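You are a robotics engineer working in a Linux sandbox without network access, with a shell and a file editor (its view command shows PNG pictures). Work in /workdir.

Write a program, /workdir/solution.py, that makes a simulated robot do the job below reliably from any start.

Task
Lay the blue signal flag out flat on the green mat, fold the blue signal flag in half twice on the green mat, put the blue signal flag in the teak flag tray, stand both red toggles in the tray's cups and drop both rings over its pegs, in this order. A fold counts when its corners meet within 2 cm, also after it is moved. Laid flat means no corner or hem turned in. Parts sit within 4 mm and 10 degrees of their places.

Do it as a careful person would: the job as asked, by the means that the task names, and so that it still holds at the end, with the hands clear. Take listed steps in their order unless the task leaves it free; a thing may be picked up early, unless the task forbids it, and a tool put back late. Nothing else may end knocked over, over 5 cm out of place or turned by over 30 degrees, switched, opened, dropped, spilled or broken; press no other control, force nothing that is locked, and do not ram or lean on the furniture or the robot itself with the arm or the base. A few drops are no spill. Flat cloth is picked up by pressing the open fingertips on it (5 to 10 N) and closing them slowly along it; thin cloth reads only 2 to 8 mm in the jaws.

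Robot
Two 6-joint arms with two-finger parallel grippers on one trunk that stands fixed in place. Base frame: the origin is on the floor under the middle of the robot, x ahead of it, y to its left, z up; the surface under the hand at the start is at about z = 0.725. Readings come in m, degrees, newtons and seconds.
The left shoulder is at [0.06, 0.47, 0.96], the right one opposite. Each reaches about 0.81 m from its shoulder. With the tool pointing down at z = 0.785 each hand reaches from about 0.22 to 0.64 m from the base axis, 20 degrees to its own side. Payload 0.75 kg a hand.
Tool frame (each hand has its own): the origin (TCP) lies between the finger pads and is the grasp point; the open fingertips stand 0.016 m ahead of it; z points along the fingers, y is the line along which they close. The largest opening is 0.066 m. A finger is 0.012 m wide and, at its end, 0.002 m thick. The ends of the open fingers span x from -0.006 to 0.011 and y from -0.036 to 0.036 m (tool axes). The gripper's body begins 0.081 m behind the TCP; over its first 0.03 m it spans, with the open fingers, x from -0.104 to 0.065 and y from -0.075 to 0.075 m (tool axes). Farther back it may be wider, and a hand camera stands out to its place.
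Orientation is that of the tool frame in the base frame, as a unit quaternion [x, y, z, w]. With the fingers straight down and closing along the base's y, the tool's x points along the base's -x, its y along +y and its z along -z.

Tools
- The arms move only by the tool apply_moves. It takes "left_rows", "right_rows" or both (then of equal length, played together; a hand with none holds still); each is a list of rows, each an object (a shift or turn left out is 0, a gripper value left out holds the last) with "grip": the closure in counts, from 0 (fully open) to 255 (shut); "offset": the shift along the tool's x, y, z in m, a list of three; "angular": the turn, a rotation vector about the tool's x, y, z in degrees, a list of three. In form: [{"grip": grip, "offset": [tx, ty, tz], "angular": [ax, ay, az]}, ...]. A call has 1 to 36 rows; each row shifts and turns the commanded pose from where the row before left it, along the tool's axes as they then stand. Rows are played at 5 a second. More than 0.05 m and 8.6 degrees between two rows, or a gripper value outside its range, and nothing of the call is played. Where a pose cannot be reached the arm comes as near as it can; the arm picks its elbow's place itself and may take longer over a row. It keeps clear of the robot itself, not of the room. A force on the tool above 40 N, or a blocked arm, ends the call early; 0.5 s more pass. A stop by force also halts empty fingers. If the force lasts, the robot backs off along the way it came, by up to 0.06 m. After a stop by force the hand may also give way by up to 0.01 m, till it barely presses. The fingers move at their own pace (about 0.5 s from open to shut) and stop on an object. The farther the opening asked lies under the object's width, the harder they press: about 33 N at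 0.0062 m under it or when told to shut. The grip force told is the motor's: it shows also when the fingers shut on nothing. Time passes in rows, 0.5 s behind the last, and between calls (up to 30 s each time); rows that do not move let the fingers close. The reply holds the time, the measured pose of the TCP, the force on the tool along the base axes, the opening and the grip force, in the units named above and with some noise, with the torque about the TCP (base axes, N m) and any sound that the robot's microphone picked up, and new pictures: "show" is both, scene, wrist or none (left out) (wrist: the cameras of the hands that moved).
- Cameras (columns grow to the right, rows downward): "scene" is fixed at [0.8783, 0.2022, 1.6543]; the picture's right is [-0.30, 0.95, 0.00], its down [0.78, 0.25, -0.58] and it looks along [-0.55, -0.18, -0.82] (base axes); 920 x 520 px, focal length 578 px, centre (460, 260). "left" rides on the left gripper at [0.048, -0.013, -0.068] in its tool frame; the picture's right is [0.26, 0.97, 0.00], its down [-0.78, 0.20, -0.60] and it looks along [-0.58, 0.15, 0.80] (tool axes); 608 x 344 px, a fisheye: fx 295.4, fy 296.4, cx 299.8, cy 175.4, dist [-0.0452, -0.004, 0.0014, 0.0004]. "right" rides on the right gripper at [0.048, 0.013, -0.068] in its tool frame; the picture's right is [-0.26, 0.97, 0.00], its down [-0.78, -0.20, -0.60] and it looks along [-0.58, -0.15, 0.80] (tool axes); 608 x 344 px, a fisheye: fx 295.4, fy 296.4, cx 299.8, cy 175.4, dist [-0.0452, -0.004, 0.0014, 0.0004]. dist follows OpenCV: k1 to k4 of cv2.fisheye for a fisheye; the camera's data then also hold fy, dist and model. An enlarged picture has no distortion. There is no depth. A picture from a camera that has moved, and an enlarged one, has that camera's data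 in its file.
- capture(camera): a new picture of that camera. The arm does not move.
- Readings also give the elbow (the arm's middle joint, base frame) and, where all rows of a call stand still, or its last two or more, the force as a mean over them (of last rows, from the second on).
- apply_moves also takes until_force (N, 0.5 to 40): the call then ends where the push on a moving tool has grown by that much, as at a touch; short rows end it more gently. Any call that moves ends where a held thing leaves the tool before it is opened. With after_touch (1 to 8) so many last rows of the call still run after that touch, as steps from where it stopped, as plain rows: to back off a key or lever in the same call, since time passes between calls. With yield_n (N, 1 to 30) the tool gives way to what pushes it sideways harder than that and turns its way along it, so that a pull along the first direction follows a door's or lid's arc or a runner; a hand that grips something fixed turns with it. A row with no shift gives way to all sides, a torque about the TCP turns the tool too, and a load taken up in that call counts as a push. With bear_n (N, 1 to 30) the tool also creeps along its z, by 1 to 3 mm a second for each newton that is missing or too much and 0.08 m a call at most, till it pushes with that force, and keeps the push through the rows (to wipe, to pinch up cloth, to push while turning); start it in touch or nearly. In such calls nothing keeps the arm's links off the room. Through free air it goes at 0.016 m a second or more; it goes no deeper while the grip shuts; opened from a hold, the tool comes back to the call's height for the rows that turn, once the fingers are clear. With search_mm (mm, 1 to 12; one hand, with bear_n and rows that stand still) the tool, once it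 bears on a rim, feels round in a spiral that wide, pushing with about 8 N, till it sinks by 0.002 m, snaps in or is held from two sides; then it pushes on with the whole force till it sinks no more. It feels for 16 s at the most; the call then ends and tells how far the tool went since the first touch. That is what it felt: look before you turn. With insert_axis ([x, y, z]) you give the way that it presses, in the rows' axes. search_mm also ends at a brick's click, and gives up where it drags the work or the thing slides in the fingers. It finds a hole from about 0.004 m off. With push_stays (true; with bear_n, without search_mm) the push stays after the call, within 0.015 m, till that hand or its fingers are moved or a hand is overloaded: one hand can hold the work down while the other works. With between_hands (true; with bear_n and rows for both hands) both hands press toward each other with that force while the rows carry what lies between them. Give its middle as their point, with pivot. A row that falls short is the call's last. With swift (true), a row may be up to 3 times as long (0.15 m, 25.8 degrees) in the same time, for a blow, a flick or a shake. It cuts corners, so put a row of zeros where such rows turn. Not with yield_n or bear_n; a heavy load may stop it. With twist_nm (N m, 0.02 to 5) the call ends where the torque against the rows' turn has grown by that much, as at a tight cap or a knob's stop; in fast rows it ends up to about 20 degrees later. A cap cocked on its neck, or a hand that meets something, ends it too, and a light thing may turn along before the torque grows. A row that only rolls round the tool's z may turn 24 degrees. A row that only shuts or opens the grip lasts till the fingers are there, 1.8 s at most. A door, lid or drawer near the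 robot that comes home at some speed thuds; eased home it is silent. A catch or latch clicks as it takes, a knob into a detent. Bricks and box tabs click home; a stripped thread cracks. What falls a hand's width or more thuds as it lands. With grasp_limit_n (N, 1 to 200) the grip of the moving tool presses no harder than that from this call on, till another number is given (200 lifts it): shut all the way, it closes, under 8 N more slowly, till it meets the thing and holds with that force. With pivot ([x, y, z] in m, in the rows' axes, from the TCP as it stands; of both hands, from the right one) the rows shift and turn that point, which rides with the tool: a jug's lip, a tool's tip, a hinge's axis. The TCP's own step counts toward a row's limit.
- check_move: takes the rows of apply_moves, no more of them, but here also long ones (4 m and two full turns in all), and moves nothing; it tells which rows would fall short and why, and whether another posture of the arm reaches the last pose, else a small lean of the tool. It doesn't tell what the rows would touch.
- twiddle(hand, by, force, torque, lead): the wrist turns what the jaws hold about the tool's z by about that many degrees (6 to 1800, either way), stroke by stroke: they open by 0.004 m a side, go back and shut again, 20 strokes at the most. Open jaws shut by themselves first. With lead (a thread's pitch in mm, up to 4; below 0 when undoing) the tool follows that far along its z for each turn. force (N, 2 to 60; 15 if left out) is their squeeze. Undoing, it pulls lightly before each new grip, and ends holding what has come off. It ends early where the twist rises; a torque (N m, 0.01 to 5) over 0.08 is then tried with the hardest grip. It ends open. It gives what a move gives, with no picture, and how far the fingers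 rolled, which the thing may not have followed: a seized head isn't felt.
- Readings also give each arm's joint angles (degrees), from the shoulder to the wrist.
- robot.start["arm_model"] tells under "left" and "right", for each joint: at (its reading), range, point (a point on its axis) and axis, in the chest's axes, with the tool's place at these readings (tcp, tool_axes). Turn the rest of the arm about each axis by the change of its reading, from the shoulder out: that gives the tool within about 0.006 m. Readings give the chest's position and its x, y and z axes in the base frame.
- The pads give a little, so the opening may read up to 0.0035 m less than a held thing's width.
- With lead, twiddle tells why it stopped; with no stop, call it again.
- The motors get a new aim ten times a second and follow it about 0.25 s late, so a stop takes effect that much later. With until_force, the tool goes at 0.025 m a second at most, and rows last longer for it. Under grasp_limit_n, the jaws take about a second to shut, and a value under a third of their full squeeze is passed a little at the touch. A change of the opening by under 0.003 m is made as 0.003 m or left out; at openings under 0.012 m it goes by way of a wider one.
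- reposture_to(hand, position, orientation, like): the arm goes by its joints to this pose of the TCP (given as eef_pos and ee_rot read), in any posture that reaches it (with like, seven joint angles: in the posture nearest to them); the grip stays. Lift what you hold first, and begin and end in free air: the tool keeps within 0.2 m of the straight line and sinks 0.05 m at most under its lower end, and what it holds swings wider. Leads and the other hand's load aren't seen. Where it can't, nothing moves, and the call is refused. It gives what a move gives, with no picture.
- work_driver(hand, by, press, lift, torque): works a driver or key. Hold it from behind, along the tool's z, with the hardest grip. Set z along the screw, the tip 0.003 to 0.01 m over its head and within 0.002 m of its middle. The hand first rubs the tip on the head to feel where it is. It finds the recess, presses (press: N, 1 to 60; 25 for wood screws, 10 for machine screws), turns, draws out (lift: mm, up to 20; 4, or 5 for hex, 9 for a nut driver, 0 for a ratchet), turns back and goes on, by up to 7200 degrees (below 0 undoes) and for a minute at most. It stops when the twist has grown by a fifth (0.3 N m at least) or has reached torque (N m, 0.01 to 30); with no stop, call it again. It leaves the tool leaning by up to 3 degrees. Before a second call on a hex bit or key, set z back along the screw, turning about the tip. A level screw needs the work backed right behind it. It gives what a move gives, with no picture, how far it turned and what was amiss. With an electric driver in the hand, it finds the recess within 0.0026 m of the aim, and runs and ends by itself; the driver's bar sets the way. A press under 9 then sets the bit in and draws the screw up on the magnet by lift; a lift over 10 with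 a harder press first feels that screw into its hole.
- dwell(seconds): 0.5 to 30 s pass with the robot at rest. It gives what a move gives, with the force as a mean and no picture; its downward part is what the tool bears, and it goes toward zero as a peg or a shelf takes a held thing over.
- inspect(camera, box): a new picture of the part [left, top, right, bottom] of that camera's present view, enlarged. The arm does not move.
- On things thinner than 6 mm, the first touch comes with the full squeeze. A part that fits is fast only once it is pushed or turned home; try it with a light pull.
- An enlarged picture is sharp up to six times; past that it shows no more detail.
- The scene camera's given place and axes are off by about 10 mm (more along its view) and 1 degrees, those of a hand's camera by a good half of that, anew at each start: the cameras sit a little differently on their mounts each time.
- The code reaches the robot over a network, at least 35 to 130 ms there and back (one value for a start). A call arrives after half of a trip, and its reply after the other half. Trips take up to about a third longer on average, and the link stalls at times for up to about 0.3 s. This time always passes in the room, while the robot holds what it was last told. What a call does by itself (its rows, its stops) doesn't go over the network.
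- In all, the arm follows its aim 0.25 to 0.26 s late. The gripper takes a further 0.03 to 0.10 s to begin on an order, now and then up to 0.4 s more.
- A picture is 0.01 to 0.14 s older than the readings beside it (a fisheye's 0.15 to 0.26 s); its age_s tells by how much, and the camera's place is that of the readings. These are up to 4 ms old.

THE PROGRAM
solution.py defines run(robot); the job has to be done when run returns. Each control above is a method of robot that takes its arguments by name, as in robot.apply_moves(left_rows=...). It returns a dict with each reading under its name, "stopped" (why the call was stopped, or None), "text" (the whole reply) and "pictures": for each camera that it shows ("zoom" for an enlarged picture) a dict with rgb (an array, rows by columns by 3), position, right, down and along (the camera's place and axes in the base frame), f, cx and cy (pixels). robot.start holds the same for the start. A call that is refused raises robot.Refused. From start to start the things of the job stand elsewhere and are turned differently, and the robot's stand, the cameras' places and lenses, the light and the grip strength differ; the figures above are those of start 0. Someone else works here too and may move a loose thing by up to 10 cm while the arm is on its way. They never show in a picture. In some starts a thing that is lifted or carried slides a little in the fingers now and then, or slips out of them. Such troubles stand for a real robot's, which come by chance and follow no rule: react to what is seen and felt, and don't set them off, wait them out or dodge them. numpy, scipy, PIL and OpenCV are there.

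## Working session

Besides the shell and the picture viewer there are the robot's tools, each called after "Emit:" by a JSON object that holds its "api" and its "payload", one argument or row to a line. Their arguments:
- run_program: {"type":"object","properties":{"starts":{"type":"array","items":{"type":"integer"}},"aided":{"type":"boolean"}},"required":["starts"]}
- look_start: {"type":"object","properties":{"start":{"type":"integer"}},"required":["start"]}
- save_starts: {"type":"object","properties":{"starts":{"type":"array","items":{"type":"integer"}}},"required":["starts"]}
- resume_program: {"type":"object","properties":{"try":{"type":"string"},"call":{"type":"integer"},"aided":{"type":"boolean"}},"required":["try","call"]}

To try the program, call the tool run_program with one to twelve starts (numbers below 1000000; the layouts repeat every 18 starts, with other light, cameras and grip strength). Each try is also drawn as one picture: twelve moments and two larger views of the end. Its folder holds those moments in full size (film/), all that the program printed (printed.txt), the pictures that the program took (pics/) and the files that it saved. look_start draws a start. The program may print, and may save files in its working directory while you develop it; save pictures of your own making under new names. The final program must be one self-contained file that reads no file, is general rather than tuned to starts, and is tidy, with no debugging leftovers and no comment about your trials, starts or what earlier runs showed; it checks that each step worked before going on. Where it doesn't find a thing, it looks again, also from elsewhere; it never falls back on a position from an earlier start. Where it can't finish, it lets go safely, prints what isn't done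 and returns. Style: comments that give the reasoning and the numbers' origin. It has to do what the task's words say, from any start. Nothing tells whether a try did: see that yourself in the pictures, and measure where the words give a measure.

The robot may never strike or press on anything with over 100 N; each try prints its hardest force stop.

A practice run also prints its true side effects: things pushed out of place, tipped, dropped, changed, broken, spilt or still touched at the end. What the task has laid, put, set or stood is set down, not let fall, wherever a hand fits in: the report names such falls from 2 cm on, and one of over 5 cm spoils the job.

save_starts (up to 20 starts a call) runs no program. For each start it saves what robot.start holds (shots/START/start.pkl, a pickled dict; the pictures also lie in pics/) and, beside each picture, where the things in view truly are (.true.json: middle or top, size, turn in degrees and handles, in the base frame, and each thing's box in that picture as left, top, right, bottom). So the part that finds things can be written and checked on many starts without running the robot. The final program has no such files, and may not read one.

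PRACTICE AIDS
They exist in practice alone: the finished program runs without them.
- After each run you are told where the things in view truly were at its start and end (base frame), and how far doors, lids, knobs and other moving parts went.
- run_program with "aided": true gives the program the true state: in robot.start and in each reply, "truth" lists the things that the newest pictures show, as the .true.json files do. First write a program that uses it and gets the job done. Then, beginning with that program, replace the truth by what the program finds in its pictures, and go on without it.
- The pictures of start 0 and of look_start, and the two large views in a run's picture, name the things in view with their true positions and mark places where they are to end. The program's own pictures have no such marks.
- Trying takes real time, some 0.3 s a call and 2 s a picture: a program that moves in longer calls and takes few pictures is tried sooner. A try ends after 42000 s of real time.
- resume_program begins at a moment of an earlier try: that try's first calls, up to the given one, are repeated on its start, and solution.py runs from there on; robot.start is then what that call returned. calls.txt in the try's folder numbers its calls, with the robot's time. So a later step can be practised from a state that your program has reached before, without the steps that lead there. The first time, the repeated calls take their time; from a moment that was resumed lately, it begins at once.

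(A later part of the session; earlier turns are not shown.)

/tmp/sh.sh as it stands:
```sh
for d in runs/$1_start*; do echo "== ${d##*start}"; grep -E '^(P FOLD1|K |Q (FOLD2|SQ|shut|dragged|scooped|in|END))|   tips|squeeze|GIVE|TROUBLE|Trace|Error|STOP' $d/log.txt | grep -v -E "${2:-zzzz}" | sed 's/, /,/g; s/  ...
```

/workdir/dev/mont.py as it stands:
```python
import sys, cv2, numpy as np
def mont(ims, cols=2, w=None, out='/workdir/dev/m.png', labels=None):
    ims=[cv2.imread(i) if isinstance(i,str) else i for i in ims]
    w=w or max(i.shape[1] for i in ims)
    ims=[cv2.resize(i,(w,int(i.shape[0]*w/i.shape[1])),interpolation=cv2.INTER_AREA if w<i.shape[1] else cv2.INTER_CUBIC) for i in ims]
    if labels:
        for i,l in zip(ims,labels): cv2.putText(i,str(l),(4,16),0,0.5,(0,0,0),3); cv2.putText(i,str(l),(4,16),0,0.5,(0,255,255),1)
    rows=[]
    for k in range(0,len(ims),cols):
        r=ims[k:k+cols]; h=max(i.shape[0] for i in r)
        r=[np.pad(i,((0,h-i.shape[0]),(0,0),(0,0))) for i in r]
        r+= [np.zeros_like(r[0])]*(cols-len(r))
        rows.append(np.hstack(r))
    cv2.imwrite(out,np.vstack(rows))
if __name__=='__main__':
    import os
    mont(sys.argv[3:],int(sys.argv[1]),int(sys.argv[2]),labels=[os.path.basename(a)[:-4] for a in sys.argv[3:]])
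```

```bash
cd /workdir; ls -lt dev/*.py | head -20; cat dev/e_pinch.py; echo ------; cat dev/e_ab.py; echo -----; cat dev/e_lift.py; cat dev/queue.txt dev/variant.txt
```

```text
-rw-r--r-- 1 agent agent 104418 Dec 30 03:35 dev/sol.py
-rw-r--r-- 1 agent agent   3645 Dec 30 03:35 dev/e_sq2.py
-rw-r--r-- 1 agent agent   3689 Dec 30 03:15 dev/e_sq.py
-rw-r--r-- 1 agent agent    171 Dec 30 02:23 dev/e_flag.py
-rw-r--r-- 1 agent agent   9175 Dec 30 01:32 dev/devtools.py
-rw-r--r-- 1 agent agent   2828 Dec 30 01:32 dev/dry9.py
-rw-r--r-- 1 agent agent    114 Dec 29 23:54 dev/e_time.py
-rw-r--r-- 1 agent agent   6486 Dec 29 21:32 dev/e_ab.py
-rw-r--r-- 1 agent agent    475 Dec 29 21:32 dev/dry10.py
-rw-r--r-- 1 agent agent    978 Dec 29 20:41 dev/e_pinch.py
-rw-r--r-- 1 agent agent    801 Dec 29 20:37 dev/e_lift.py
-rw-r--r-- 1 agent agent     17 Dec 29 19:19 dev/full.py
-rw-r--r-- 1 agent agent   1400 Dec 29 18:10 dev/dry8.py
-rw-r--r-- 1 agent agent   6112 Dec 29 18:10 dev/g2.py
-rw-r--r-- 1 agent agent   5763 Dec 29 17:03 dev/g1.py
-rw-r--r-- 1 agent agent   1241 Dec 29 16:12 dev/dry7.py
-rw-r--r-- 1 agent agent    609 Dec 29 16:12 dev/f1.py
-rw-r--r-- 1 agent agent    881 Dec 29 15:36 dev/p3.py
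-rw-r--r-- 1 agent agent   1019 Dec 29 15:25 dev/tp.py
-rw-r--r-- 1 agent agent   1443 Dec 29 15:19 dev/p2.py
VARIANT=open('/workdir/dev/variant.txt').read().strip()
@guarded
def run(robot):
    rig,mat=begin(robot)
    arm=min(rig.arms,key=lambda a:tips_of(a.pose)[2]); other=rig.other(arm)
    arm.grip=255*(1-0.065/JAW); arm.push=-10*UP; arm.command=arm.joints+arm.bend(arm.joints,arm.push)
    goal=rolled(arm.pose,0.0)
    tip=tips_of(arm.pose); v=rig.look(rig.scene)
    def side(tag):
        dbg('keep',rig,tag,rig.close_up(rig.scene,v,box_corners(tip-[0.0,0.05,0],tip+[0.07,0.05,0.03])))
        dbg('keep',rig,tag,rig.look(arm))
    side('open')
    stages,force=eval(VARIANT); log(VARIANT)
    if force!=10: bear(rig,[arm],force)
    for st in stages:
        stroke(rig,{arm:goal},force,{arm:[[w/1000 for w in st]]})
        side(f'w{st[-1]}')
    shape(rig,'pinched')
    take_up(rig,[arm])
    T=arm.pose
    for h in (0.06,0.19):
        rig.move({arm:shifted(T,UP*h)},0.15,rest=1)
        shape(rig,f'h{h}'); log(truth(rig)[0].get('centre'))
        if h<0.1: side('h60')
------
STARTS=[235,236,237,239,241,243,244,245,246,248,249,251]
SW={ # pre (ahead of the start), start height, start tilt, rows
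 'now':(0,0.158,25,[(0.113,0.112,22),(0.032,0.052,16),(0.006,0.025,9),(0.0,0.014,6)]),
 'fastlo':(0,0.150,25,[(0.099,0.09,22),(0.015,0.036,14),(0,0.016,6)]),
 'back8':(0.10,0.158,25,[(0.228,0.158,25),(0.113,0.10,22),(0.032,0.046,16),(0,0.016,6)]),
 'back1':(0.06,0.158,25,[(0.228,0.158,25),(0.099,0.10,22),(0.015,0.042,14),(0,0.016,6)]),
 'tilt':(0,0.150,45,[(0.099,0.09,42),(0.015,0.036,26),(0,0.016,10)]),
 'medlo':(0,0.140,25,[(0.128,0.082,22),(0.04,0.036,16),(0,0.016,6)]),
}
def fold1(rig,corners,place,k):
    arms, opening, force, goals = rig.arms, 0.044, 9.0, {}
    for arm, near, far in zip(arms, corners, corners[::-1]):
        along = unit(far.point - near.point)
        inward = -arm.side * np.cross(UP, along)
        spot = (near.point + far.point) / 2 + 0.016 * inward + (0.001 if arm is rig.right else -0.002) * along
        goals[arm] = tips_at(spot, leaning(arm, [spot + UP * 0.04], bearing(inward), 5))
    rig.travel(lifted(goals, 0.04), 0.05, jaws={arm: opening for arm in arms})
    press(rig, goals, force, {arm: opening for arm in arms}, 0.006)
    dbg('aim', rig, goals)
    pinch(rig, goals, force, opening)
    dbg('pinched', rig)
    taken = {arm: arm.pose for arm in arms}
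    span = min(np.linalg.norm(tips_of(taken[rig.left]) - tips_of(taken[rig.right])) + 0.003, FLAG[1] - 0.034)
    start = FOLD_LINE - 0.258
    def hands(x, height, tilt):
        return {arm: tips_at([x, place[1] + arm.side * span / 2, TABLE + height], tilted(attitude(-arm.side * 90, 5), AHEAD, tilt)) for arm in arms}
    def by_arm(steps): return {arm: [step[arm] for step in steps] for arm in arms}
    take_up(rig, arms); names=list(SW)
    for j in range(9):
        name=names[(k+j)%6]; pre,h,t0,rows=SW[name]
        x = np.mean([tips_of(a.pose)[0] for a in arms])
        first=lifted(taken,0.03) if j==0 else hands(x-0.02,0.05,0)
        rig.move(by_arm([first, hands(0.40, 0.16, 0), hands(start+pre, h, t0)]), 0.14, rest=3)
        if not has_cloth(arms): raise Trouble('lost')
        swing(rig, by_arm([hands(FOLD_LINE - 0.03 - way, height, tilt) for way, height, tilt in rows]))
        rig.move(hands(FOLD_LINE, 0.006, -22), 0.06, show='wrist'); pairs(rig,name); C=true_corners(rig)
        if j>=5 and (C is None or max(np.linalg.norm((C[0]-C[3])[:2]),np.linalg.norm((C[1]-C[2])[:2]))<0.016): break
    release(rig, hands(FOLD_LINE, 0.006, -22)); pairs(rig,'FOLD1')

def viewer(rig,arm,goal,hem):
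    o=rig.other(arm); best=None
    for yaw in (25,30,35,40,45,50,60):
        for d in (0.10,0.12,0.14):
            for lean in (15,25,5):
                b=-o.side*yaw; T=tips_at(hem-heading(b)*d+UP*0.012,attitude(b,lean))
                if platform_gap(T)>0.008 and min(hand_gap(T,shifted(goal,UP*h)) for h in (0,0.03,0.06))>0.015 and o.stretch(T)<REACH and o.posture(T) is not None:
                    return T
def steps(a,b): return list(np.arange(a,b-1e-4,-0.0033)[1:])
def closing(rig,arm,goal,force,a,b):
    s=steps(a,max(b,0.012)); st=[list(x) for x in np.array_split(s,max(1,round(len(s)/4)))]+([[0,0,0]] if b==0 else [])
    stroke(rig,{arm:goal},force,{arm:st})
def again(rig,arm,goal,force,side):
    rig.run({arm:[arm.joints]*2},push={arm:-UP}); p=tips_of(arm.pose); T=tips_at(p,goal[:3,:3])
    rig.move({arm:shifted(T,UP*0.009)},0.04); rig.hold([arm],3,jaws={arm:0.065}); side('re'); shape(rig,'re')
    rig.move({arm:T},0.03,free=False); bear(rig,[arm],force); stroke(rig,{arm:goal},force,{arm:[[0.065]]})
    log('   again',mm(tips_of(arm.pose)-p))
PV=['base','two0','hard','two35','soft','wiggle']
def trial(rig,mat,arm,name):
    C=fresh(rig); other=rig.other(arm); left,right=at(C[0],TABLE),at(C[1],TABLE)
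    opening,force,yaw=0.065,{'hard':17.0,'soft':5.5}.get(name,10.0),bearing(left-right)-90
    hem=(left+right)/2; spot=hem+0.06*heading(yaw)+0.001*LEFT
    goal=tips_at(spot,leaning(arm,[spot+UP*0.05],yaw)); V=viewer(rig,arm,goal,hem)
    rig.travel({arm:shifted(goal,UP*0.05),other:resting_place(other)},0.07,jaws={arm:opening,other:JAW})
    press(rig,{arm:goal},force,{arm:opening},0.012); dbg('aim2',rig,arm,goal)
    log("   viewer",None if V is None else (mm(tips_of(V)),round(bearing(-V[:3,0]))))
    if V is not None: rig.travel({other:V},0.05,rest=2)
    v=rig.look(other)
    def side(tag): dbg('keep',rig,f'{name}_{tag}_',rig.close_up(other,v,box_corners(hem-[0,0.055,0.003],hem+[0.01,0.055,0.07])))
    stroke(rig,{arm:goal},force,{arm:[[opening]]})
    if name=='two0':
        closing(rig,arm,goal,force,0.065,0); side('first'); log('   first',arm.width); again(rig,arm,goal,force,side)
    if name=='two35':
        closing(rig,arm,goal,force,0.065,0.035); side('first'); again(rig,arm,goal,force,side)
    if name=='wiggle':
        stroke(rig,{arm:goal},force,{arm:[[.058,.05,.056],[.046,.038,.046],[.038,.03,.038],[.03,.025]]}); side('mid')
        stroke(rig,{arm:goal},force,{arm:[[.02,.028,.02],[.012,.02,.012],[0,0,0]]})
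    else:
        closing(rig,arm,goal,force,0.065,0.025); side('mid'); closing(rig,arm,goal,force,0.025,0)
    side('shut'); shape(rig,'pinched'); take_up(rig,[arm]); w=arm.width; T=arm.pose
    rig.move({arm:shifted(T,UP*0.03)},0.08,rest=1); side('up')
    log('TRIAL',name,round(w*1000,1),round(arm.width*1000,1))
    rig.travel({other:resting_place(other)},0.07)
    return T
@guarded
def run(robot):
    rig,mat=begin(robot); k=STARTS.index(START) if START in STARTS else 0
    keeper=TrayKeeper(rig); retire(rig,rig.arms); place=choose_place(rig,mat)
    keeper.find(); keeper.make_room(0.32, place[1] - FLAG[1] / 2 - 0.012)
    fold1(rig,lay_flat(rig,mat,place),place,k)
    outline = corners_from([at([FOLD_LINE - DOUBLED + 0.068, place[1]] + way[:2] * [0.068, FLAG[1] / 2], TABLE) for way in DIAGONALS])
    arm = rig.right if place[1] < 0 else rig.left
    for j in range(4):
        for _ in range(2):
            C=fresh(rig)
            if abs(np.linalg.norm(C[0]-C[1])-FLAG[1])<0.016: break
            survey = Survey(rig, mat, outline)
            if survey.corners: spread(rig, survey, [FOLD_LINE - DOUBLED, place[1]], 0.055)
            pairs(rig,'spread')
        T=trial(rig,mat,arm,PV[(k+j+3*(k//6))%6])
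        if j==3: break
        rig.move({arm:shifted(T,UP*0.01)},0.08); rig.hold([arm],2,jaws={arm:0.05}); rig.move({arm:shifted(T,UP*0.09)},0.12)
    for h in (0.12,0.19):
        rig.move({arm:shifted(T,UP*h)},0.15,rest=1); shape(rig,f'h{h}')
-----
@guarded
def run(robot):
    rig,mat=begin(robot)
    arm=min(rig.arms,key=lambda a:a.width); other=rig.other(arm)
    arm.grip=255; arm.push=-10*UP; arm.command=arm.joints+arm.bend(arm.joints,arm.push)
    shape(rig,'pinched')
    tip=tips_of(arm.pose)
    def side(tag):
        tip=tips_of(arm.pose)
        v=rig.look(other); dbg('keep',rig,tag,v)
        v=rig.look(rig.scene); dbg('keep',rig,tag,rig.close_up(rig.scene,v,box_corners(at(tip,TABLE)-[0.08,0.1,0],tip+[0.1,0.1,0.02])))
        dbg('arm',rig,tag,arm)
    rig.travel({other:tips_at([0.40,-0.13,TABLE+0.06],attitude(75,30))},0.05,jaws={other:JAW})
    side('p')
    take_up(rig,[arm])
    T=arm.pose
    for h in (0.12,0.17,0.21):
        rig.move({arm:shifted(T,UP*h)},0.15,rest=1)
        shape(rig,f'h{h}'); side(f'h{int(h*1000)}')
stow=0
stow=0
stow=0
stow=0
[[62,59,56],[53,50,47,44],[41,38,35,32,29],[26,23,20,17,14],[11,11,0,0,0]],10
```

```bash
cd /workdir; bash /tmp/sh.sh 060 'shut|scooped|Q in|STOP|dragged|tips|squeeze|Q SQ'; ls runs | sed 's/_start.*//' | sort -u | tail -25 | tr '\n' ' '
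```

```text
== 252
P FOLD1   t65 L  [-5,16] [3,12] R [5,-2] [0,0] at [451,168] [450,-211] 0.46 0.744
K r t84 w 1.8 off 1.7 true 9.8 C [[58,159,3],[79,-132,0],[82,-128,0],[61,141,15]]
K r t88 w 64.9 off 3.3 true 12.1 C [[59,163,3],[83,-132,0],[85,-130,0],[60,146,14]]
K r t109 w 2.3 off 1.9 true 8.4 C [[56,129,2],[76,-104,0],[80,-103,0],[55,112,15]]
Q FOLD2   t116 MAX 44 H 44 at [432,-40] [[-3,22,3],[-2,-4,0],[10,-20,2],[-5,4,17]]
Q END     t189 MAX 46 H 42 at [490,-392] [[-8,15,31],[-3,-12,10],[23,-13,11],[-11,11,23]]
== 253
P FOLD1   t60 L  [1,8] [3,12] R [2,-2] [0,0] at [451,162] [453,-217] 0.47 0.743
K r t80 w 2.0 off -3.3 true -2.6 C [[70,146,2],[72,-147,0],[72,-147,1],[66,137,11]]
K r t83 w 64.9 off 0.5 true 1.4 C [[73,150,3],[80,-143,0],[79,-144,0],[68,141,11]]
K r t98 w 2.1 off -5.1 true -4.1 C [[82,97,8],[82,-104,0],[87,-100,0],[76,90,15]]
Q FOLD2   t105 MAX 48 H 45 at [455,-49] [[-6,11,7],[6,-2,4],[17,-18,1],[-18,11,16]]
Q END     t206 MAX 20 H 20 at [571,-392] [[0,9,12],[-3,-4,8],[5,-10,8],[-1,6,15]]
== 254
P FOLD1   t60 L  [-2,9] [3,11] R [-1,-2] [0,0] at [450,219] [442,-160] 0.47 0.741
K l t82 w 1.9 off -5.4 true -6.6 C [[61,149,2],[56,-157,0],[59,-159,0],[60,141,13]]
K l t86 w 64.8 off -17.8 true -19.1 C [[66,141,2],[59,-175,0],[61,-177,0],[64,134,13]]
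K l t102 w 2.2 off 0.8 true -0.4 C [[63,126,3],[56,-120,0],[59,-124,0],[61,117,16]]
Q FOLD2   t114 MAX 61 H 61 at [446,68] [[3,9,4],[-22,16,3],[20,-29,1],[-1,3,12]]
Q END     t214 MAX 20 H 8 at [549,-377] [[4,2,25],[-3,-1,7],[1,-3,6],[-1,1,25]]
== 255
P FOLD1   t55 L  [0,5] [3,11] R [-3,3] [0,0] at [447,158] [444,-220] 0.44 0.743
K r t76 w 2.3 off -5.0 true -9.9 C [[73,138,2],[60,-155,0],[67,-151,0],[72,128,17]]
Q FOLD2   t82 MAX 31 H 30 at [438,-9] [[7,-8,4],[-14,15,9],[4,4,1],[2,-10,12]]
Q END     t157 MAX 15 H 10 at [509,-417] [[4,-3,10],[-5,1,9],[-2,5,8],[3,-3,20]]
== 256
P FOLD1   t64 L  [2,6] [3,12] R [3,1] [0,1] at [449,157] [442,-222] 0.47 0.741
K r t91 w 1.8 off -7.7 true -10.6 C [[67,144,3],[61,-160,0],[58,-161,0],[63,135,14]]
K r t95 w 64.7 off -7.4 true -10.0 C [[69,146,3],[64,-161,0],[61,-162,0],[65,138,13]]
K r t110 w 2.0 off 0.8 true -6.1 C [[68,115,6],[41,-123,0],[42,-126,0],[61,111,13]]
Q FOLD2   t122 MAX 31 H 31 at [431,-47] [[15,-2,5],[-15,7,3],[-6,0,0],[7,-3,13]]
Q END     t194 MAX 23 H 22 at [478,-403] [[5,7,27],[3,2,9],[5,-1,7],[-12,-7,22]]
== 257
P FOLD1   t60 L  [4,8] [4,14] R [4,-2] [0,0] at [450,162] [449,-216] 0.45 0.744
K r t82 w 1.9 off -3.8 true -10.7 C [[78,140,3],[58,-156,0],[54,-158,0],[69,133,18]]
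K r t85 w 64.4 off 17.8 true 12.6 C [[77,170,3],[62,-139,0],[58,-143,0],[67,164,17]]
K r t99 w 2.2 off 1.5 true -6.3 C [[76,120,3],[41,-129,0],[47,-130,0],[67,112,15]]
Q FOLD2   t107 MAX 38 H 36 at [418,-23] [[13,6,3],[-22,8,2],[-1,-6,0],[10,-9,14]]
Q END     t198 MAX 23 H 18 at [496,-398] [[-7,7,20],[5,6,6],[6,-5,6],[-2,-7,12]]
== 258
P FOLD1   t62 L  [3,7] [3,11] R [2,-2] [0,0] at [448,157] [448,-222] 0.46 0.744
K r t82 w 1.9 off -5.6 true -7.5 C [[63,145,3],[58,-158,0],[59,-158,0],[57,139,13]]
K r t85 w 64.8 off -5.2 true -7.0 C [[70,146,3],[63,-157,0],[64,-156,0],[63,140,11]]
K r t99 w 2.2 off 5.2 true -11.5 C [[81,98,11],[51,-119,0],[56,-120,0],[70,94,21]]
Q FOLD2   t111 MAX 47 H 47 at [441,-55] [[21,-10,9],[-20,13,5],[-12,8,1],[11,-9,16]]
Q END     t180 MAX 13 H 11 at [521,-457] [[7,1,6],[-1,1,7],[-4,0,7],[-1,-3,15]]
== 259
P FOLD1   t64 L  [5,4] [3,13] R [5,2] [0,1] at [448,216] [446,-163] 0.47 0.742
K l t86 w 1.9 off 0.5 true 0.8 C [[65,155,3],[75,-152,0],[69,-152,1],[59,153,12]]
K l t90 w 64.8 off -0.2 true -0.5 C [[69,154,3],[77,-153,0],[71,-153,1],[62,152,12]]
K l t113 w 2.2 off -2.6 true -3.1 C [[68,117,3],[77,-122,0],[70,-123,1],[59,115,12]]
Q FOLD2   t120 MAX 17 H 13 at [433,74] [[2,-3,6],[5,2,7],[1,2,0],[-8,-1,14]]
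Q END     t202 MAX 18 H 14 at [519,-293] [[0,3,16],[6,-1,8],[-1,4,7],[-7,-6,19]]
== 260
P FOLD1   t61 L  [8,3] [3,12] R [-7,4] [0,0] at [458,154] [443,-225] 0.47 0.746
K r t83 w 1.9 off 4.0 true 2.9 C [[70,154,2],[60,-151,0],[72,-143,0],[60,150,16]]
K r t85 w 65.5 off 4.6 true 6.5 C [[71,158,3],[70,-148,0],[85,-136,0],[61,154,15]]
K r t100 w 2.1 off 4.9 true 11.4 C [[67,120,3],[78,-102,0],[94,-90,0],[57,117,17]]
Q FOLD2   t107 MAX 36 H 36 at [431,-39] [[6,9,2],[-15,3,1],[15,-18,1],[-6,7,14]]
Q END     t192 MAX 38 H 34 at [551,-423] [[4,11,21],[-8,-1,6],[7,-21,6],[-2,12,23]]
== 261
P FOLD1   t58 L  [-2,4] [3,12] R [-6,-1] [0,1] at [450,218] [441,-161] 0.47 0.745
K l t77 w 1.9 off -4.6 true -7.0 C [[69,141,3],[60,-155,0],[68,-153,0],[67,138,11]]
K l t80 w 65.5 off -7.0 true -9.8 C [[74,139,3],[63,-159,0],[71,-158,0],[70,138,12]]
K l t95 w 2.6 off -3.7 true -9.1 C [[74,102,6],[62,-121,0],[69,-120,0],[67,102,14]]
Q FOLD2   t102 MAX 21 H 21 at [445,55] [[8,-7,3],[-8,6,6],[2,0,1],[-3,2,15]]
Q END     t205 MAX 19 H 15 at [478,-311] [[4,-10,22],[-2,3,9],[4,5,11],[-5,1,23]]
== 262
P FOLD1   t63 L  [8,3] [3,13] R [-7,3] [0,0] at [457,154] [445,-224] 0.48 0.744
K r t84 w 1.7 off 2.8 true 3.4 C [[62,158,3],[61,-151,0],[70,-146,0],[51,154,13]]
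K r t87 w 65.5 off 3.4 true 4.5 C [[64,161,3],[67,-151,0],[74,-148,0],[54,157,13]]
K r t102 w 2.2 off -0.1 true -0.7 C [[66,122,3],[65,-122,0],[72,-120,0],[54,119,14]]
Q FOLD2   t109 MAX 38 H 35 at [433,-36] [[-4,4,7],[4,2,6],[17,-9,1],[-17,4,14]]
Q END     t183 MAX 10 H 9 at [493,-371] [[-2,4,12],[2,-2,11],[4,1,11],[-5,-3,14]]
== 263
TROUBLE the flag does not lie flat
036 037 038 039 040 041 042 043 044 045 046 047 048 049 050 051 052 053 054 055 056 057 058 059 060 
```

```bash
cd /workdir; grep -l TRIAL runs/0[45]*/log.txt | sed 's/_start.*//' | sort | uniq -c; for d in $(grep -l TRIAL runs/0[45]*/log.txt); do echo "== $d"; grep -E 'TRIAL|^Q (pinched|re|h0)|first|again' $d | sed 's/ top .*//; s/MAX [0-9]* H [0-9]* //' ; done | head -210
```

```text
     12 runs/053
== runs/053_start235/log.txt
Q pinched t137 at [363,-51] [[-31,149,0],[1,-136,8],[10,-140,3],[19,128,1]]
TRIAL base 2.0 2.0
   first 0.002
Q re      t203 at [382,-51] [[-19,158,0],[-8,-145,10],[-3,-146,4],[29,132,3]]
   again [0, -1, 0]
Q pinched t216 at [377,-54] [[-15,124,0],[-12,-108,11],[-7,-109,4],[32,93,3]]
TRIAL two0 2.2 2.2
Q pinched t283 at [363,-43] [[-4,144,0],[-21,-120,10],[-17,-121,2],[41,97,0]]
TRIAL hard 2.2 2.2
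Q re      t342 at [369,-55] [[-11,184,0],[-7,-143,9],[-4,-144,3],[21,102,1]]
   again [1, 1, 0]
Q pinched t354 at [392,-49] [[48,152,0],[-37,-106,9],[-35,-110,4],[24,63,1]]
TRIAL two35 2.5 2.5
Q h0.12   t360 at [392,-37] [[43,63,0],[-36,-30,0],[-30,-37,0],[23,4,73]]
Q h0.19   t361 at [383,-23] [[26,22,59],[-36,-14,69],[-20,3,56],[30,-10,146]]
== runs/053_start236/log.txt
   first 0.0021
Q re      t158 at [365,25] [[-6,162,0],[0,-153,12],[-4,-157,4],[10,148,0]]
   again [-2, 2, 0]
Q pinched t171 at [362,25] [[-13,126,0],[5,-118,12],[1,-123,5],[8,114,0]]
TRIAL two0 2.1 2.1
Q pinched t231 at [360,35] [[-17,121,0],[6,-108,10],[11,-124,5],[2,110,0]]
TRIAL hard 2.3 2.1
Q re      t290 at [372,30] [[-3,151,1],[-4,-138,22],[0,-152,0],[8,138,0]]
   again [-2, 3, 0]
Q pinched t305 at [387,39] [[9,127,1],[-15,-110,20],[-9,-127,0],[16,109,0]]
TRIAL two35 2.3 2.3
Q pinched t363 at [378,31] [[-3,125,0],[-3,-110,23],[-4,-123,0],[10,108,0]]
TRIAL soft 2.5 2.5
Q h0.12   t369 at [374,6] [[-9,19,14],[-13,-33,29],[-12,2,6],[35,13,17]]
Q h0.19   t371 at [368,17] [[-16,26,82],[2,-41,94],[-13,6,73],[27,10,82]]
== runs/053_start237/log.txt
Q pinched t112 at [334,-21] [[6,138,0],[-12,-135,13],[-11,-145,2],[16,142,1]]
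TRIAL hard 2.2 2.2
Q re      t168 at [370,-34] [[-3,162,0],[0,-160,9],[-5,-168,3],[7,166,0]]
   again [2, 2, 0]
Q pinched t178 at [365,-34] [[-5,124,0],[-1,-122,11],[-6,-130,2],[11,128,0]]
TRIAL two35 2.2 2.2
Q pinched t239 at [375,-34] [[2,141,0],[-15,-129,11],[-2,-147,3],[15,136,0]]
TRIAL soft 2.2 2.2
Q pinched t298 at [368,-19] [[-2,173,0],[-10,-164,12],[-1,-178,4],[14,168,0]]
TRIAL wiggle 0.0 0.0
Q h0.12   t304 at [368,-19] [[-2,173,0],[-10,-164,12],[-1,-178,4],[14,168,0]]
Q h0.19   t306 at [368,-19] [[-2,173,0],[-10,-164,12],[-1,-178,4],[14,168,0]]
== runs/053_start239/log.txt
Q re      t143 at [368,-35] [[-5,188,0],[-8,-178,10],[-3,-182,3],[15,172,0]]
   again [1, 0, 0]
Q pinched t153 at [357,-36] [[-6,152,0],[-7,-142,10],[-4,-146,3],[18,137,0]]
TRIAL two35 2.2 2.2
Q pinched t213 at [365,-33] [[-24,138,0],[6,-131,11],[10,-137,7],[7,130,0]]
TRIAL soft 2.2 2.2
Q pinched t275 at [363,-39] [[-3,136,0],[-13,-125,9],[-9,-129,6],[24,118,0]]
TRIAL wiggle 2.2 2.2
Q pinched t334 at [370,-45] [[-11,144,3],[-4,-129,8],[-1,-132,5],[15,118,0]]
TRIAL base 2.6 2.6
Q h0.12   t340 at [367,-46] [[-12,40,0],[-9,-32,1],[-6,-32,0],[26,25,14]]
Q h0.19   t342 at [366,-47] [[-8,21,53],[-13,-22,53],[-8,-5,44],[28,6,76]]
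== runs/053_start241/log.txt
Q pinched t142 at [359,25] [[5,149,0],[-16,-139,9],[-14,-146,5],[26,136,0]]
TRIAL soft 1.8 1.8
Q pinched t211 at [355,14] [[-35,100,2],[13,-100,6],[28,-112,5],[-6,114,0]]
TRIAL wiggle 2.2 2.2
Q pinched t273 at [380,33] [[-15,120,5],[-10,-115,9],[11,-124,6],[14,119,0]]
TRIAL base 2.8 2.8
   first 0.0024
Q re      t341 at [380,39] [[-21,130,1],[-6,-123,9],[19,-132,5],[9,124,0]]
   again [1, -1, 0]
Q pinched t357 at [388,48] [[-11,104,0],[-14,-91,9],[8,-103,4],[17,91,0]]
TRIAL two0 3.2 3.2
Q h0.12   t363 at [386,36] [[-13,18,9],[-17,-13,45],[13,-3,27],[17,-2,18]]
Q h0.19   t365 at [384,37] [[-15,17,74],[-15,-22,112],[13,3,92],[16,1,83]]
== runs/053_start243/log.txt
Q pinched t128 at [350,21] [[-11,147,2],[3,-146,14],[4,-149,7],[3,148,3]]
TRIAL wiggle 2.6 2.6
Q pinched t186 at [367,29] [[-24,132,6],[12,-130,7],[22,-130,5],[-10,129,3]]
TRIAL base 2.2 2.2
   first 0.0026
Q re      t249 at [369,33] [[-11,138,2],[-3,-137,7],[8,-139,5],[7,138,0]]
   again [0, 0, 0]
Q pinched t260 at [359,41] [[-9,92,2],[-9,-88,5],[4,-98,5],[14,94,0]]
TRIAL two0 2.6 2.6
Q pinched t318 at [376,23] [[-5,174,0],[-11,-170,14],[5,-180,5],[9,176,0]]
TRIAL hard 0.0 0.0
Q h0.12   t324 at [376,23] [[-5,174,0],[-11,-170,14],[5,-180,5],[9,176,0]]
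Q h0.19   t325 at [376,23] [[-5,174,0],[-11,-170,14],[5,-180,5],[9,176,0]]
== runs/053_start244/log.txt
Q re      t119 at [363,-37] [[-1,178,1],[-1,-174,9],[1,-182,4],[0,178,0]]
   again [-4, -6, 0]
Q pinched t134 at [357,-44] [[-3,137,0],[-2,-136,9],[-1,-143,5],[5,141,0]]
TRIAL two35 2.0 2.0
Q pinched t195 at [375,-33] [[-3,146,0],[-5,-144,7],[4,-146,5],[3,142,0]]
TRIAL soft 2.0 2.0
Q pinched t262 at [382,-27] [[0,146,1],[-8,-144,4],[-1,-144,5],[8,144,0]]
TRIAL wiggle 2.2 2.2
Q pinched t320 at [345,-33] [[1,117,0],[-6,-114,8],[-1,-115,7],[6,111,2]]
TRIAL base 2.0 2.0
Q h0.12   t326 at [355,-34] [[-1,12,5],[-8,-6,4],[-5,-7,4],[13,1,5]]
Q h0.19   t328 at [353,-39] [[0,12,62],[-10,-19,64],[0,-5,55],[9,10,64]]
== runs/053_start245/log.txt
Q pinched t138 at [372,23] [[-7,151,0],[-6,-145,10],[-5,-145,0],[18,139,0]]
TRIAL soft 1.9 1.9
Q pinched t198 at [374,25] [[-16,126,0],[-27,-118,13],[-14,-136,0],[58,128,0]]
TRIAL wiggle 2.2 2.2
Q pinched t260 at [370,11] [[-30,142,0],[-10,-119,13],[5,-136,0],[36,112,0]]
TRIAL base 2.2 2.2
   first 0.0026
Q re      t326 at [380,25] [[-24,160,0],[-14,-126,21],[6,-150,0],[30,115,0]]
   again [-4, 2, 0]
Q pinched t338 at [380,27] [[-17,131,6],[-17,-98,22],[2,-118,0],[31,85,0]]
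TRIAL two0 3.0 3.0
Q h0.12   t344 at [372,30] [[-19,43,19],[-19,-18,8],[1,-34,0],[36,9,51]]
Q h0.19   t346 at [371,53] [[-16,24,88],[-21,-26,75],[5,9,55],[34,-9,119]]
== runs/053_start246/log.txt
Q pinched t116 at [347,79] [[1,146,0],[-11,-147,10],[-5,-149,3],[16,149,0]]
TRIAL wiggle 1.8 1.8
Q pinched t172 at [377,66] [[2,139,16],[-7,-135,9],[4,-139,5],[2,134,17]]
TRIAL base 2.1 2.1
   first 0.0026
Q re      t233 at [368,64] [[-14,145,7],[3,-134,6],[23,-145,3],[-11,133,12]]
   again [2, -1, 0]
Q pinched t246 at [378,73] [[3,117,8],[-11,-100,6],[8,-118,4],[1,101,12]]
TRIAL two0 2.6 2.6
Q pinched t307 at [376,84] [[-6,138,7],[-12,-125,4],[16,-141,4],[2,127,5]]
TRIAL hard 2.6 2.3
Q h0.12   t314 at [381,78] [[-25,28,0],[3,-22,0],[27,-41,0],[-4,36,9]]
Q h0.19   t315 at [383,76] [[-21,5,57],[-5,-12,57],[29,1,42],[-2,6,63]]
== runs/053_start248/log.txt
Q pinched t135 at [367,-73] [[-15,150,0],[2,-143,13],[1,-148,3],[13,140,0]]
TRIAL base 2.0 2.0
   first 0.0021
Q re      t197 at [372,-53] [[1,150,0],[-11,-141,9],[-13,-143,7],[22,134,0]]
   again [0, 1, 0]
Q pinched t207 at [367,-50] [[3,108,0],[-13,-96,9],[-16,-102,4],[26,91,0]]
TRIAL two0 2.5 2.4
Q pinched t269 at [371,-69] [[-3,183,0],[-7,-176,4],[-9,-172,1],[19,166,0]]
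TRIAL hard 0.0 0.0
Q re      t329 at [370,-59] [[-2,183,1],[-11,-174,5],[-9,-174,3],[22,166,0]]
   again [1, 1, 0]
Q pinched t340 at [370,-59] [[-2,183,1],[-11,-174,5],[-9,-174,3],[22,166,0]]
TRIAL two35 0.0 0.0
Q h0.12   t346 at [370,-59] [[-2,183,1],[-11,-174,5],[-9,-174,3],[22,166,0]]
Q h0.19   t347 at [370,-59] [[-2,183,1],[-11,-174,5],[-9,-174,3],[22,166,0]]
== runs/053_start249/log.txt
   first 0.0026
Q re      t130 at [353,-52] [[-10,156,0],[6,-156,11],[5,-158,4],[-1,158,0]]
   again [2, 1, 0]
Q pinched t142 at [346,-55] [[-8,117,0],[2,-120,10],[1,-121,5],[6,123,0]]
TRIAL two0 2.3 2.3
Q pinched t200 at [378,-35] [[-2,136,1],[-5,-140,9],[8,-136,2],[0,140,0]]
TRIAL hard 1.8 1.8
Q re      t257 at [378,-32] [[-6,150,0],[-5,-149,7],[21,-149,4],[-9,148,0]]
   again [3, 1, 0]
Q pinched t267 at [377,-32] [[-7,110,0],[-6,-106,7],[20,-111,4],[-8,107,0]]
TRIAL two35 2.3 2.3
Q pinched t327 at [379,-17] [[-1,132,0],[-7,-129,7],[15,-119,2],[-7,115,3]]
TRIAL soft 2.1 2.1
Q h0.12   t334 at [374,-8] [[-7,40,4],[-10,-24,0],[24,-24,2],[-6,8,6]]
Q h0.19   t335 at [375,-19] [[-9,17,69],[-7,-10,68],[24,-5,75],[-7,-1,83]]
== runs/053_start251/log.txt
Q pinched t114 at [353,-38] [[-6,150,0],[6,-145,13],[5,-154,7],[-5,148,0]]
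TRIAL hard 2.3 2.3
Q re      t170 at [375,-47] [[6,157,0],[0,-149,13],[-2,-156,12],[-3,147,5]]
   again [-1, -1, 0]
Q pinched t180 at [364,-45] [[9,114,0],[-4,-105,10],[-8,-110,11],[4,102,5]]
TRIAL two35 2.3 2.3
Q pinched t240 at [363,-51] [[4,132,2],[0,-119,10],[-1,-128,10],[-2,113,5]]
TRIAL soft 2.3 2.3
Q pinched t308 at [387,-39] [[18,155,0],[-8,-123,7],[7,-144,9],[-17,112,4]]
TRIAL wiggle 2.3 2.3
Q h0.12   t315 at [403,-43] [[8,64,1],[-1,-40,0],[17,-52,4],[-23,29,27]]
Q h0.19   t316 at [396,-44] [[-2,33,57],[8,-37,57],[20,-15,35],[-27,17,99]]
```

```bash
cd /workdir; grep -v -E 'stroke|aim' runs/060_start263/log.txt | cut -c1-200 | head -70; ls runs/060_start263 | head -50
```

```text
   V tray t4 [416, -316] 8.2 err [-5, 1] 0.2
   A wall     t8 r [ 444.2 -431.2   11.2] w5.7 F [-1.2 -1.   2.1] 
   A slid     t10 r [ 448.3 -494.7   13.1] w5.7 F [-1.1  0.9 -6.3] 
   V tray t14 [420, -375] 8.0 err [-6, 1] 0.0
   V outer [0, 0] [-3, 4] [-3, 0] [-2, 2]
   V exact [-19, 6] [-2, 4] [-2, -2] [12, 28]
   short [9, 128, 2, 181] [122, 152] False width 253
S flat=False t19 C [[281,188,0],[272,-66,11],[572,-58,0],[576,137,2]] d03 299 d12 300 MAX 381 open 0.63 top 0.755 
   V outer [2, 3] [-3, 3] [-3, 0] [5, -2]
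   V exact None [-1, 1] [-1, -1] None
   short [27, 66, 26, 79] [64, 79] True width 357
S flat=False t33 C [[285,179,0],[289,-133,11],[565,-129,0],[561,171,12]] d03 276 d12 276 MAX 416 open 0.77 top 0.762 
   V outer [-3, -2] [-3, 5] [-3, 0] [8, -4]
   V exact None [-1, 3] [-1, -1] [0, 9]
   short [20, 93, 27, 73] [91, 59] True width 337
S flat=False t54 C [[280,167,10],[289,-125,12],[564,-131,0],[555,178,16]] d03 275 d12 275 MAX 412 open 0.74 top 0.748 
   V outer [-2, -1] [-3, 5] [0, -1] [6, -4]
   V exact None [-1, 2] [-1, -2] [-5, 12]
   short [72, 88, 38, 49] [86, 33] False width 363
S flat=False t67 C [[319,187,9],[289,-107,13],[548,-139,0],[545,192,20]] d03 226 d12 261 MAX 398 open 0.69 top 0.747 
   V outer [-2, -1] [53, -1] [-3, 0] [14, 0]
   V exact None None None [14, 17]
   short [43, 122, 95, 125] [122, 108] False width 276
S flat=False t89 C [[300,175,7],[295,-76,14],[558,-69,0],[547,184,30]] d03 248 d12 263 MAX 362 open 0.57 top 0.758 
   V outer [-3, -5] [-3, 5] [0, 2] [-41, 48]
   V exact [-17, -6] None [0, 3] None
   short [196, 123, 68, 18] [129, 18] True width 365
S flat=False t103 C [[360,170,12],[265,-77,13],[478,-165,2],[503,149,30]] d03 146 d12 231 MAX 355 open 0.5 top 0.755 
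   STOP 110.1 stopped in row 2 (left hand): the arm was blocked (hand on the other a
   STOP 111.2 stopped in row 3 (left hand): the arm was blocked (hand on the other a
   V outer [-3, -5] [40, -17] [-1, 2] [-41, 50]
   V exact [-23, -6] None [0, 2] None
   short [195, 109, 118, 17] [113, 16] False width 366
S flat=False t129 C [[359,172,11],[265,-80,12],[478,-165,3],[504,148,30]] d03 148 d12 230 MAX 357 open 0.51 top 0.755 
   STOP 134.4 stopped in row 1 (left hand): the arm was blocked (hand on the other a
   V outer [-3, -5] [30, -12] [-1, 2] [-41, 50]
   V exact None None [0, 2] None
   short [195, 112, 107, 17] [112, 17] True width 366
S flat=False t154 C [[359,172,11],[265,-80,12],[478,-165,3],[504,148,30]] d03 148 d12 230 MAX 357 open 0.51 top 0.755 
   STOP 164.1 stopped in row 2 (left hand): the arm was blocked (arm near the other 
   V outer [-2, -4] [22, -7] [-1, 3] [-40, 47]
   V exact None None [-5, 23] None
   short [192, 109, 97, 23] [109, 44] False width 360
S flat=False t182 C [[357,174,9],[264,-83,12],[479,-164,3],[507,146,30]] d03 154 d12 230 MAX 359 open 0.52 top 0.755 
   STOP 187.7 stopped in row 1 (left hand): the arm was blocked (arm near the other 
TROUBLE the flag does not lie flat
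calls.txt
film
film.png
log.txt
pics
printed.txt
s01_trayr.jpg
s02_trayr.jpg
s03_sidesl.jpg
s04_sidesr.jpg
s05_sidesl.jpg
s06_sidesr.jpg
s07_sidesl.jpg
s08_sidesr.jpg
s09_sidesl.jpg
s10_sidesr.jpg
s11_sidesl.jpg
s12_sidesr.jpg
s13_sidesl.jpg
s14_sidesr.jpg
s15_sidesl.jpg
s16_sidesr.jpg
s17_sidesl.jpg
s18_sidesr.jpg
s19_sidesl.jpg
s20_sidesr.jpg
solution.py
views.pkl
```

```bash
cd /workdir; d=runs/060_start263; python3 dev/mont.py 2 700 $d/s03* $d/s04* $d/s05* $d/s06* $d/s07* $d/s08*; grep -E 'aim' $d/log.txt | head -12; for r in 056 057 058 060; do for d in runs/${r}_start*; do echo -n "${d##*/}: "; grep -E '^   short' $d/log.txt | head -4 | sed 's/   short//; s/, /,/g; s/width //; s/True/T/; s/False/F/' | tr '\n' '|'; echo; done; done
```

```text
   aim l[-1.  -8.3  1.6] r[-2.3  6.5  3. ]
   aim l[ 0.9 -1.1  1.3] r[-0.9  0.8  3.1]
   aim r[ 8.2 -0.9  0.1] l[-8.8  0.8  0.1]
   aim r[-1.  -0.4 -0.2] l[-1.1  1.2  0. ]
   aim l[-0.1 -7.3  1.3] r[1.4 3.  3.3]
   aim l[-1.8  1.3  1.6] r[-2.  -0.8  3.4]
   aim r[ 8.6 -3.8 -0.3] l[-9.4  0.9 -0.3]
   aim r[-0.2 -1.4 -0.2] l[-0.1  0.3 -0.3]
   aim l[ 1.2 -5.8  1.5] r[3.1 3.7 3.2]
   aim l[-1.4 -0.2  1.5] r[-0.6  0.2  3.5]
   aim r[  2.2  -8.8 -15.1] l[-9.6  3.4 -6.3]
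   aim r[-1.3 -1.6 -8.3] l[-1.8  0.  -6.7]
056_start236: 
057_start235:  [9,128,1,181] [122,153] F 252| [1,13,2,11] [12,5] T 372|
057_start236:  [9,127,2,181] [120,153] F 254| [0,7,-2,15] [6,7] T 375| [171,126,214,197] [124,208] T 257| [282,18,221,37] [17,14] F 358|
057_start237:  [9,128,2,181] [123,153] F 252| [0,9,1,12] [9,4] T 374|
057_start239:  [9,128,2,181] [122,153] F 253| [0,16,1,18] [15,9] T 369|
057_start241:  [9,130,2,184] [128,156] F 251| [3,14,-1,31] [13,27] T 371| [10,12,-2,6] [11,3] T 377|
057_start243:  [10,126,2,180] [120,152] F 253| [1,17,-3,16] [17,11] T 369|
057_start244:  [9,128,1,180] [123,152] F 253| [1,15,0,15] [16,9] T 369|
057_start245:  [9,126,1,181] [127,154] F 254| [-1,16,1,6] [16,1] T 378|
057_start246:  [8,128,2,181] [122,153] F 252| [1,13,0,16] [12,7] T 370|
057_start248:  [8,127,1,183] [122,154] F 252| [2,8,1,14] [10,9] T 373|
057_start249:  [9,128,1,181] [126,153] F 253| [0,12,3,13] [11,5] T 375|
057_start251:  [9,127,0,182] [127,180] T 252| [0,8,1,16] [9,10] T 373|
058_start252:  [9,128,2,181] [127,154] F 252| [6,12,3,25] [12,17] T 371|
058_start253:  [9,127,2,181] [122,153] F 253| [2,14,1,10] [15,5] T 372|
058_start254:  [8,129,2,181] [123,154] F 252| [3,24,-2,8] [24,4] T 372|
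058_start255:  [9,126,1,182] [125,154] F 253| [0,10,2,17] [11,10] T 371|
058_start256:  [8,129,2,182] [123,154] F 251| [3,13,1,18] [14,10] T 371|
058_start257:  [9,127,2,182] [126,153] F 253| [-3,9,2,19] [10,11] T 371|
058_start258:  [9,128,1,182] [125,154] F 252| [1,17,-2,6] [16,2] T 377|
058_start259:  [9,130,2,184] [125,155] F 251| [1,7,1,13] [7,6] T 376|
058_start260:  [9,127,2,182] [121,153] F 253| [2,14,1,16] [14,10] T 370|
058_start261:  [9,127,1,180] [126,153] F 252| [0,10,-4,31] [9,23] T 370|
058_start262:  [8,129,1,182] [121,153] F 252| [0,14,-2,13] [13,5] T 372|
058_start263:  [8,128,1,181] [122,153] F 253| [2,18,-4,6] [16,1] T 377|
060_start252:  [10,128,2,181] [126,153] F 253| [5,14,1,28] [14,19] T 371|
060_start253:  [9,126,1,181] [126,152] F 253| [0,19,0,19] [19,12] T 366|
060_start254:  [8,128,2,181] [123,154] F 251| [-2,7,2,19] [8,11] T 377|
060_start255:  [8,128,1,182] [126,153] F 252| [-1,8,-1,17] [8,9] T 374|
060_start256:  [9,129,1,182] [122,154] F 252| [-1,11,1,20] [12,12] T 371|
060_start257:  [9,127,2,182] [126,153] F 253| [1,14,2,17] [15,10] T 370|
060_start258:  [9,128,2,181] [125,153] F 252| [0,12,0,15] [11,7] T 372|
060_start259:  [9,130,1,184] [125,155] F 251| [0,12,0,15] [11,8] T 371|
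060_start260:  [9,127,1,181] [121,154] F 253| [-1,14,2,19] [14,11] T 369|
060_start261:  [9,127,0,181] [127,153] F 252| [7,4,-2,2] [5,2] T 379|
060_start262:  [9,128,2,181] [121,154] F 253| [1,17,-1,21] [17,16] T 364|
060_start263:  [9,128,2,181] [122,152] F 253| [27,66,26,79] [64,79] T 357| [20,93,27,73] [91,59] T 337| [72,88,38,49] [86,33] F 363|
```

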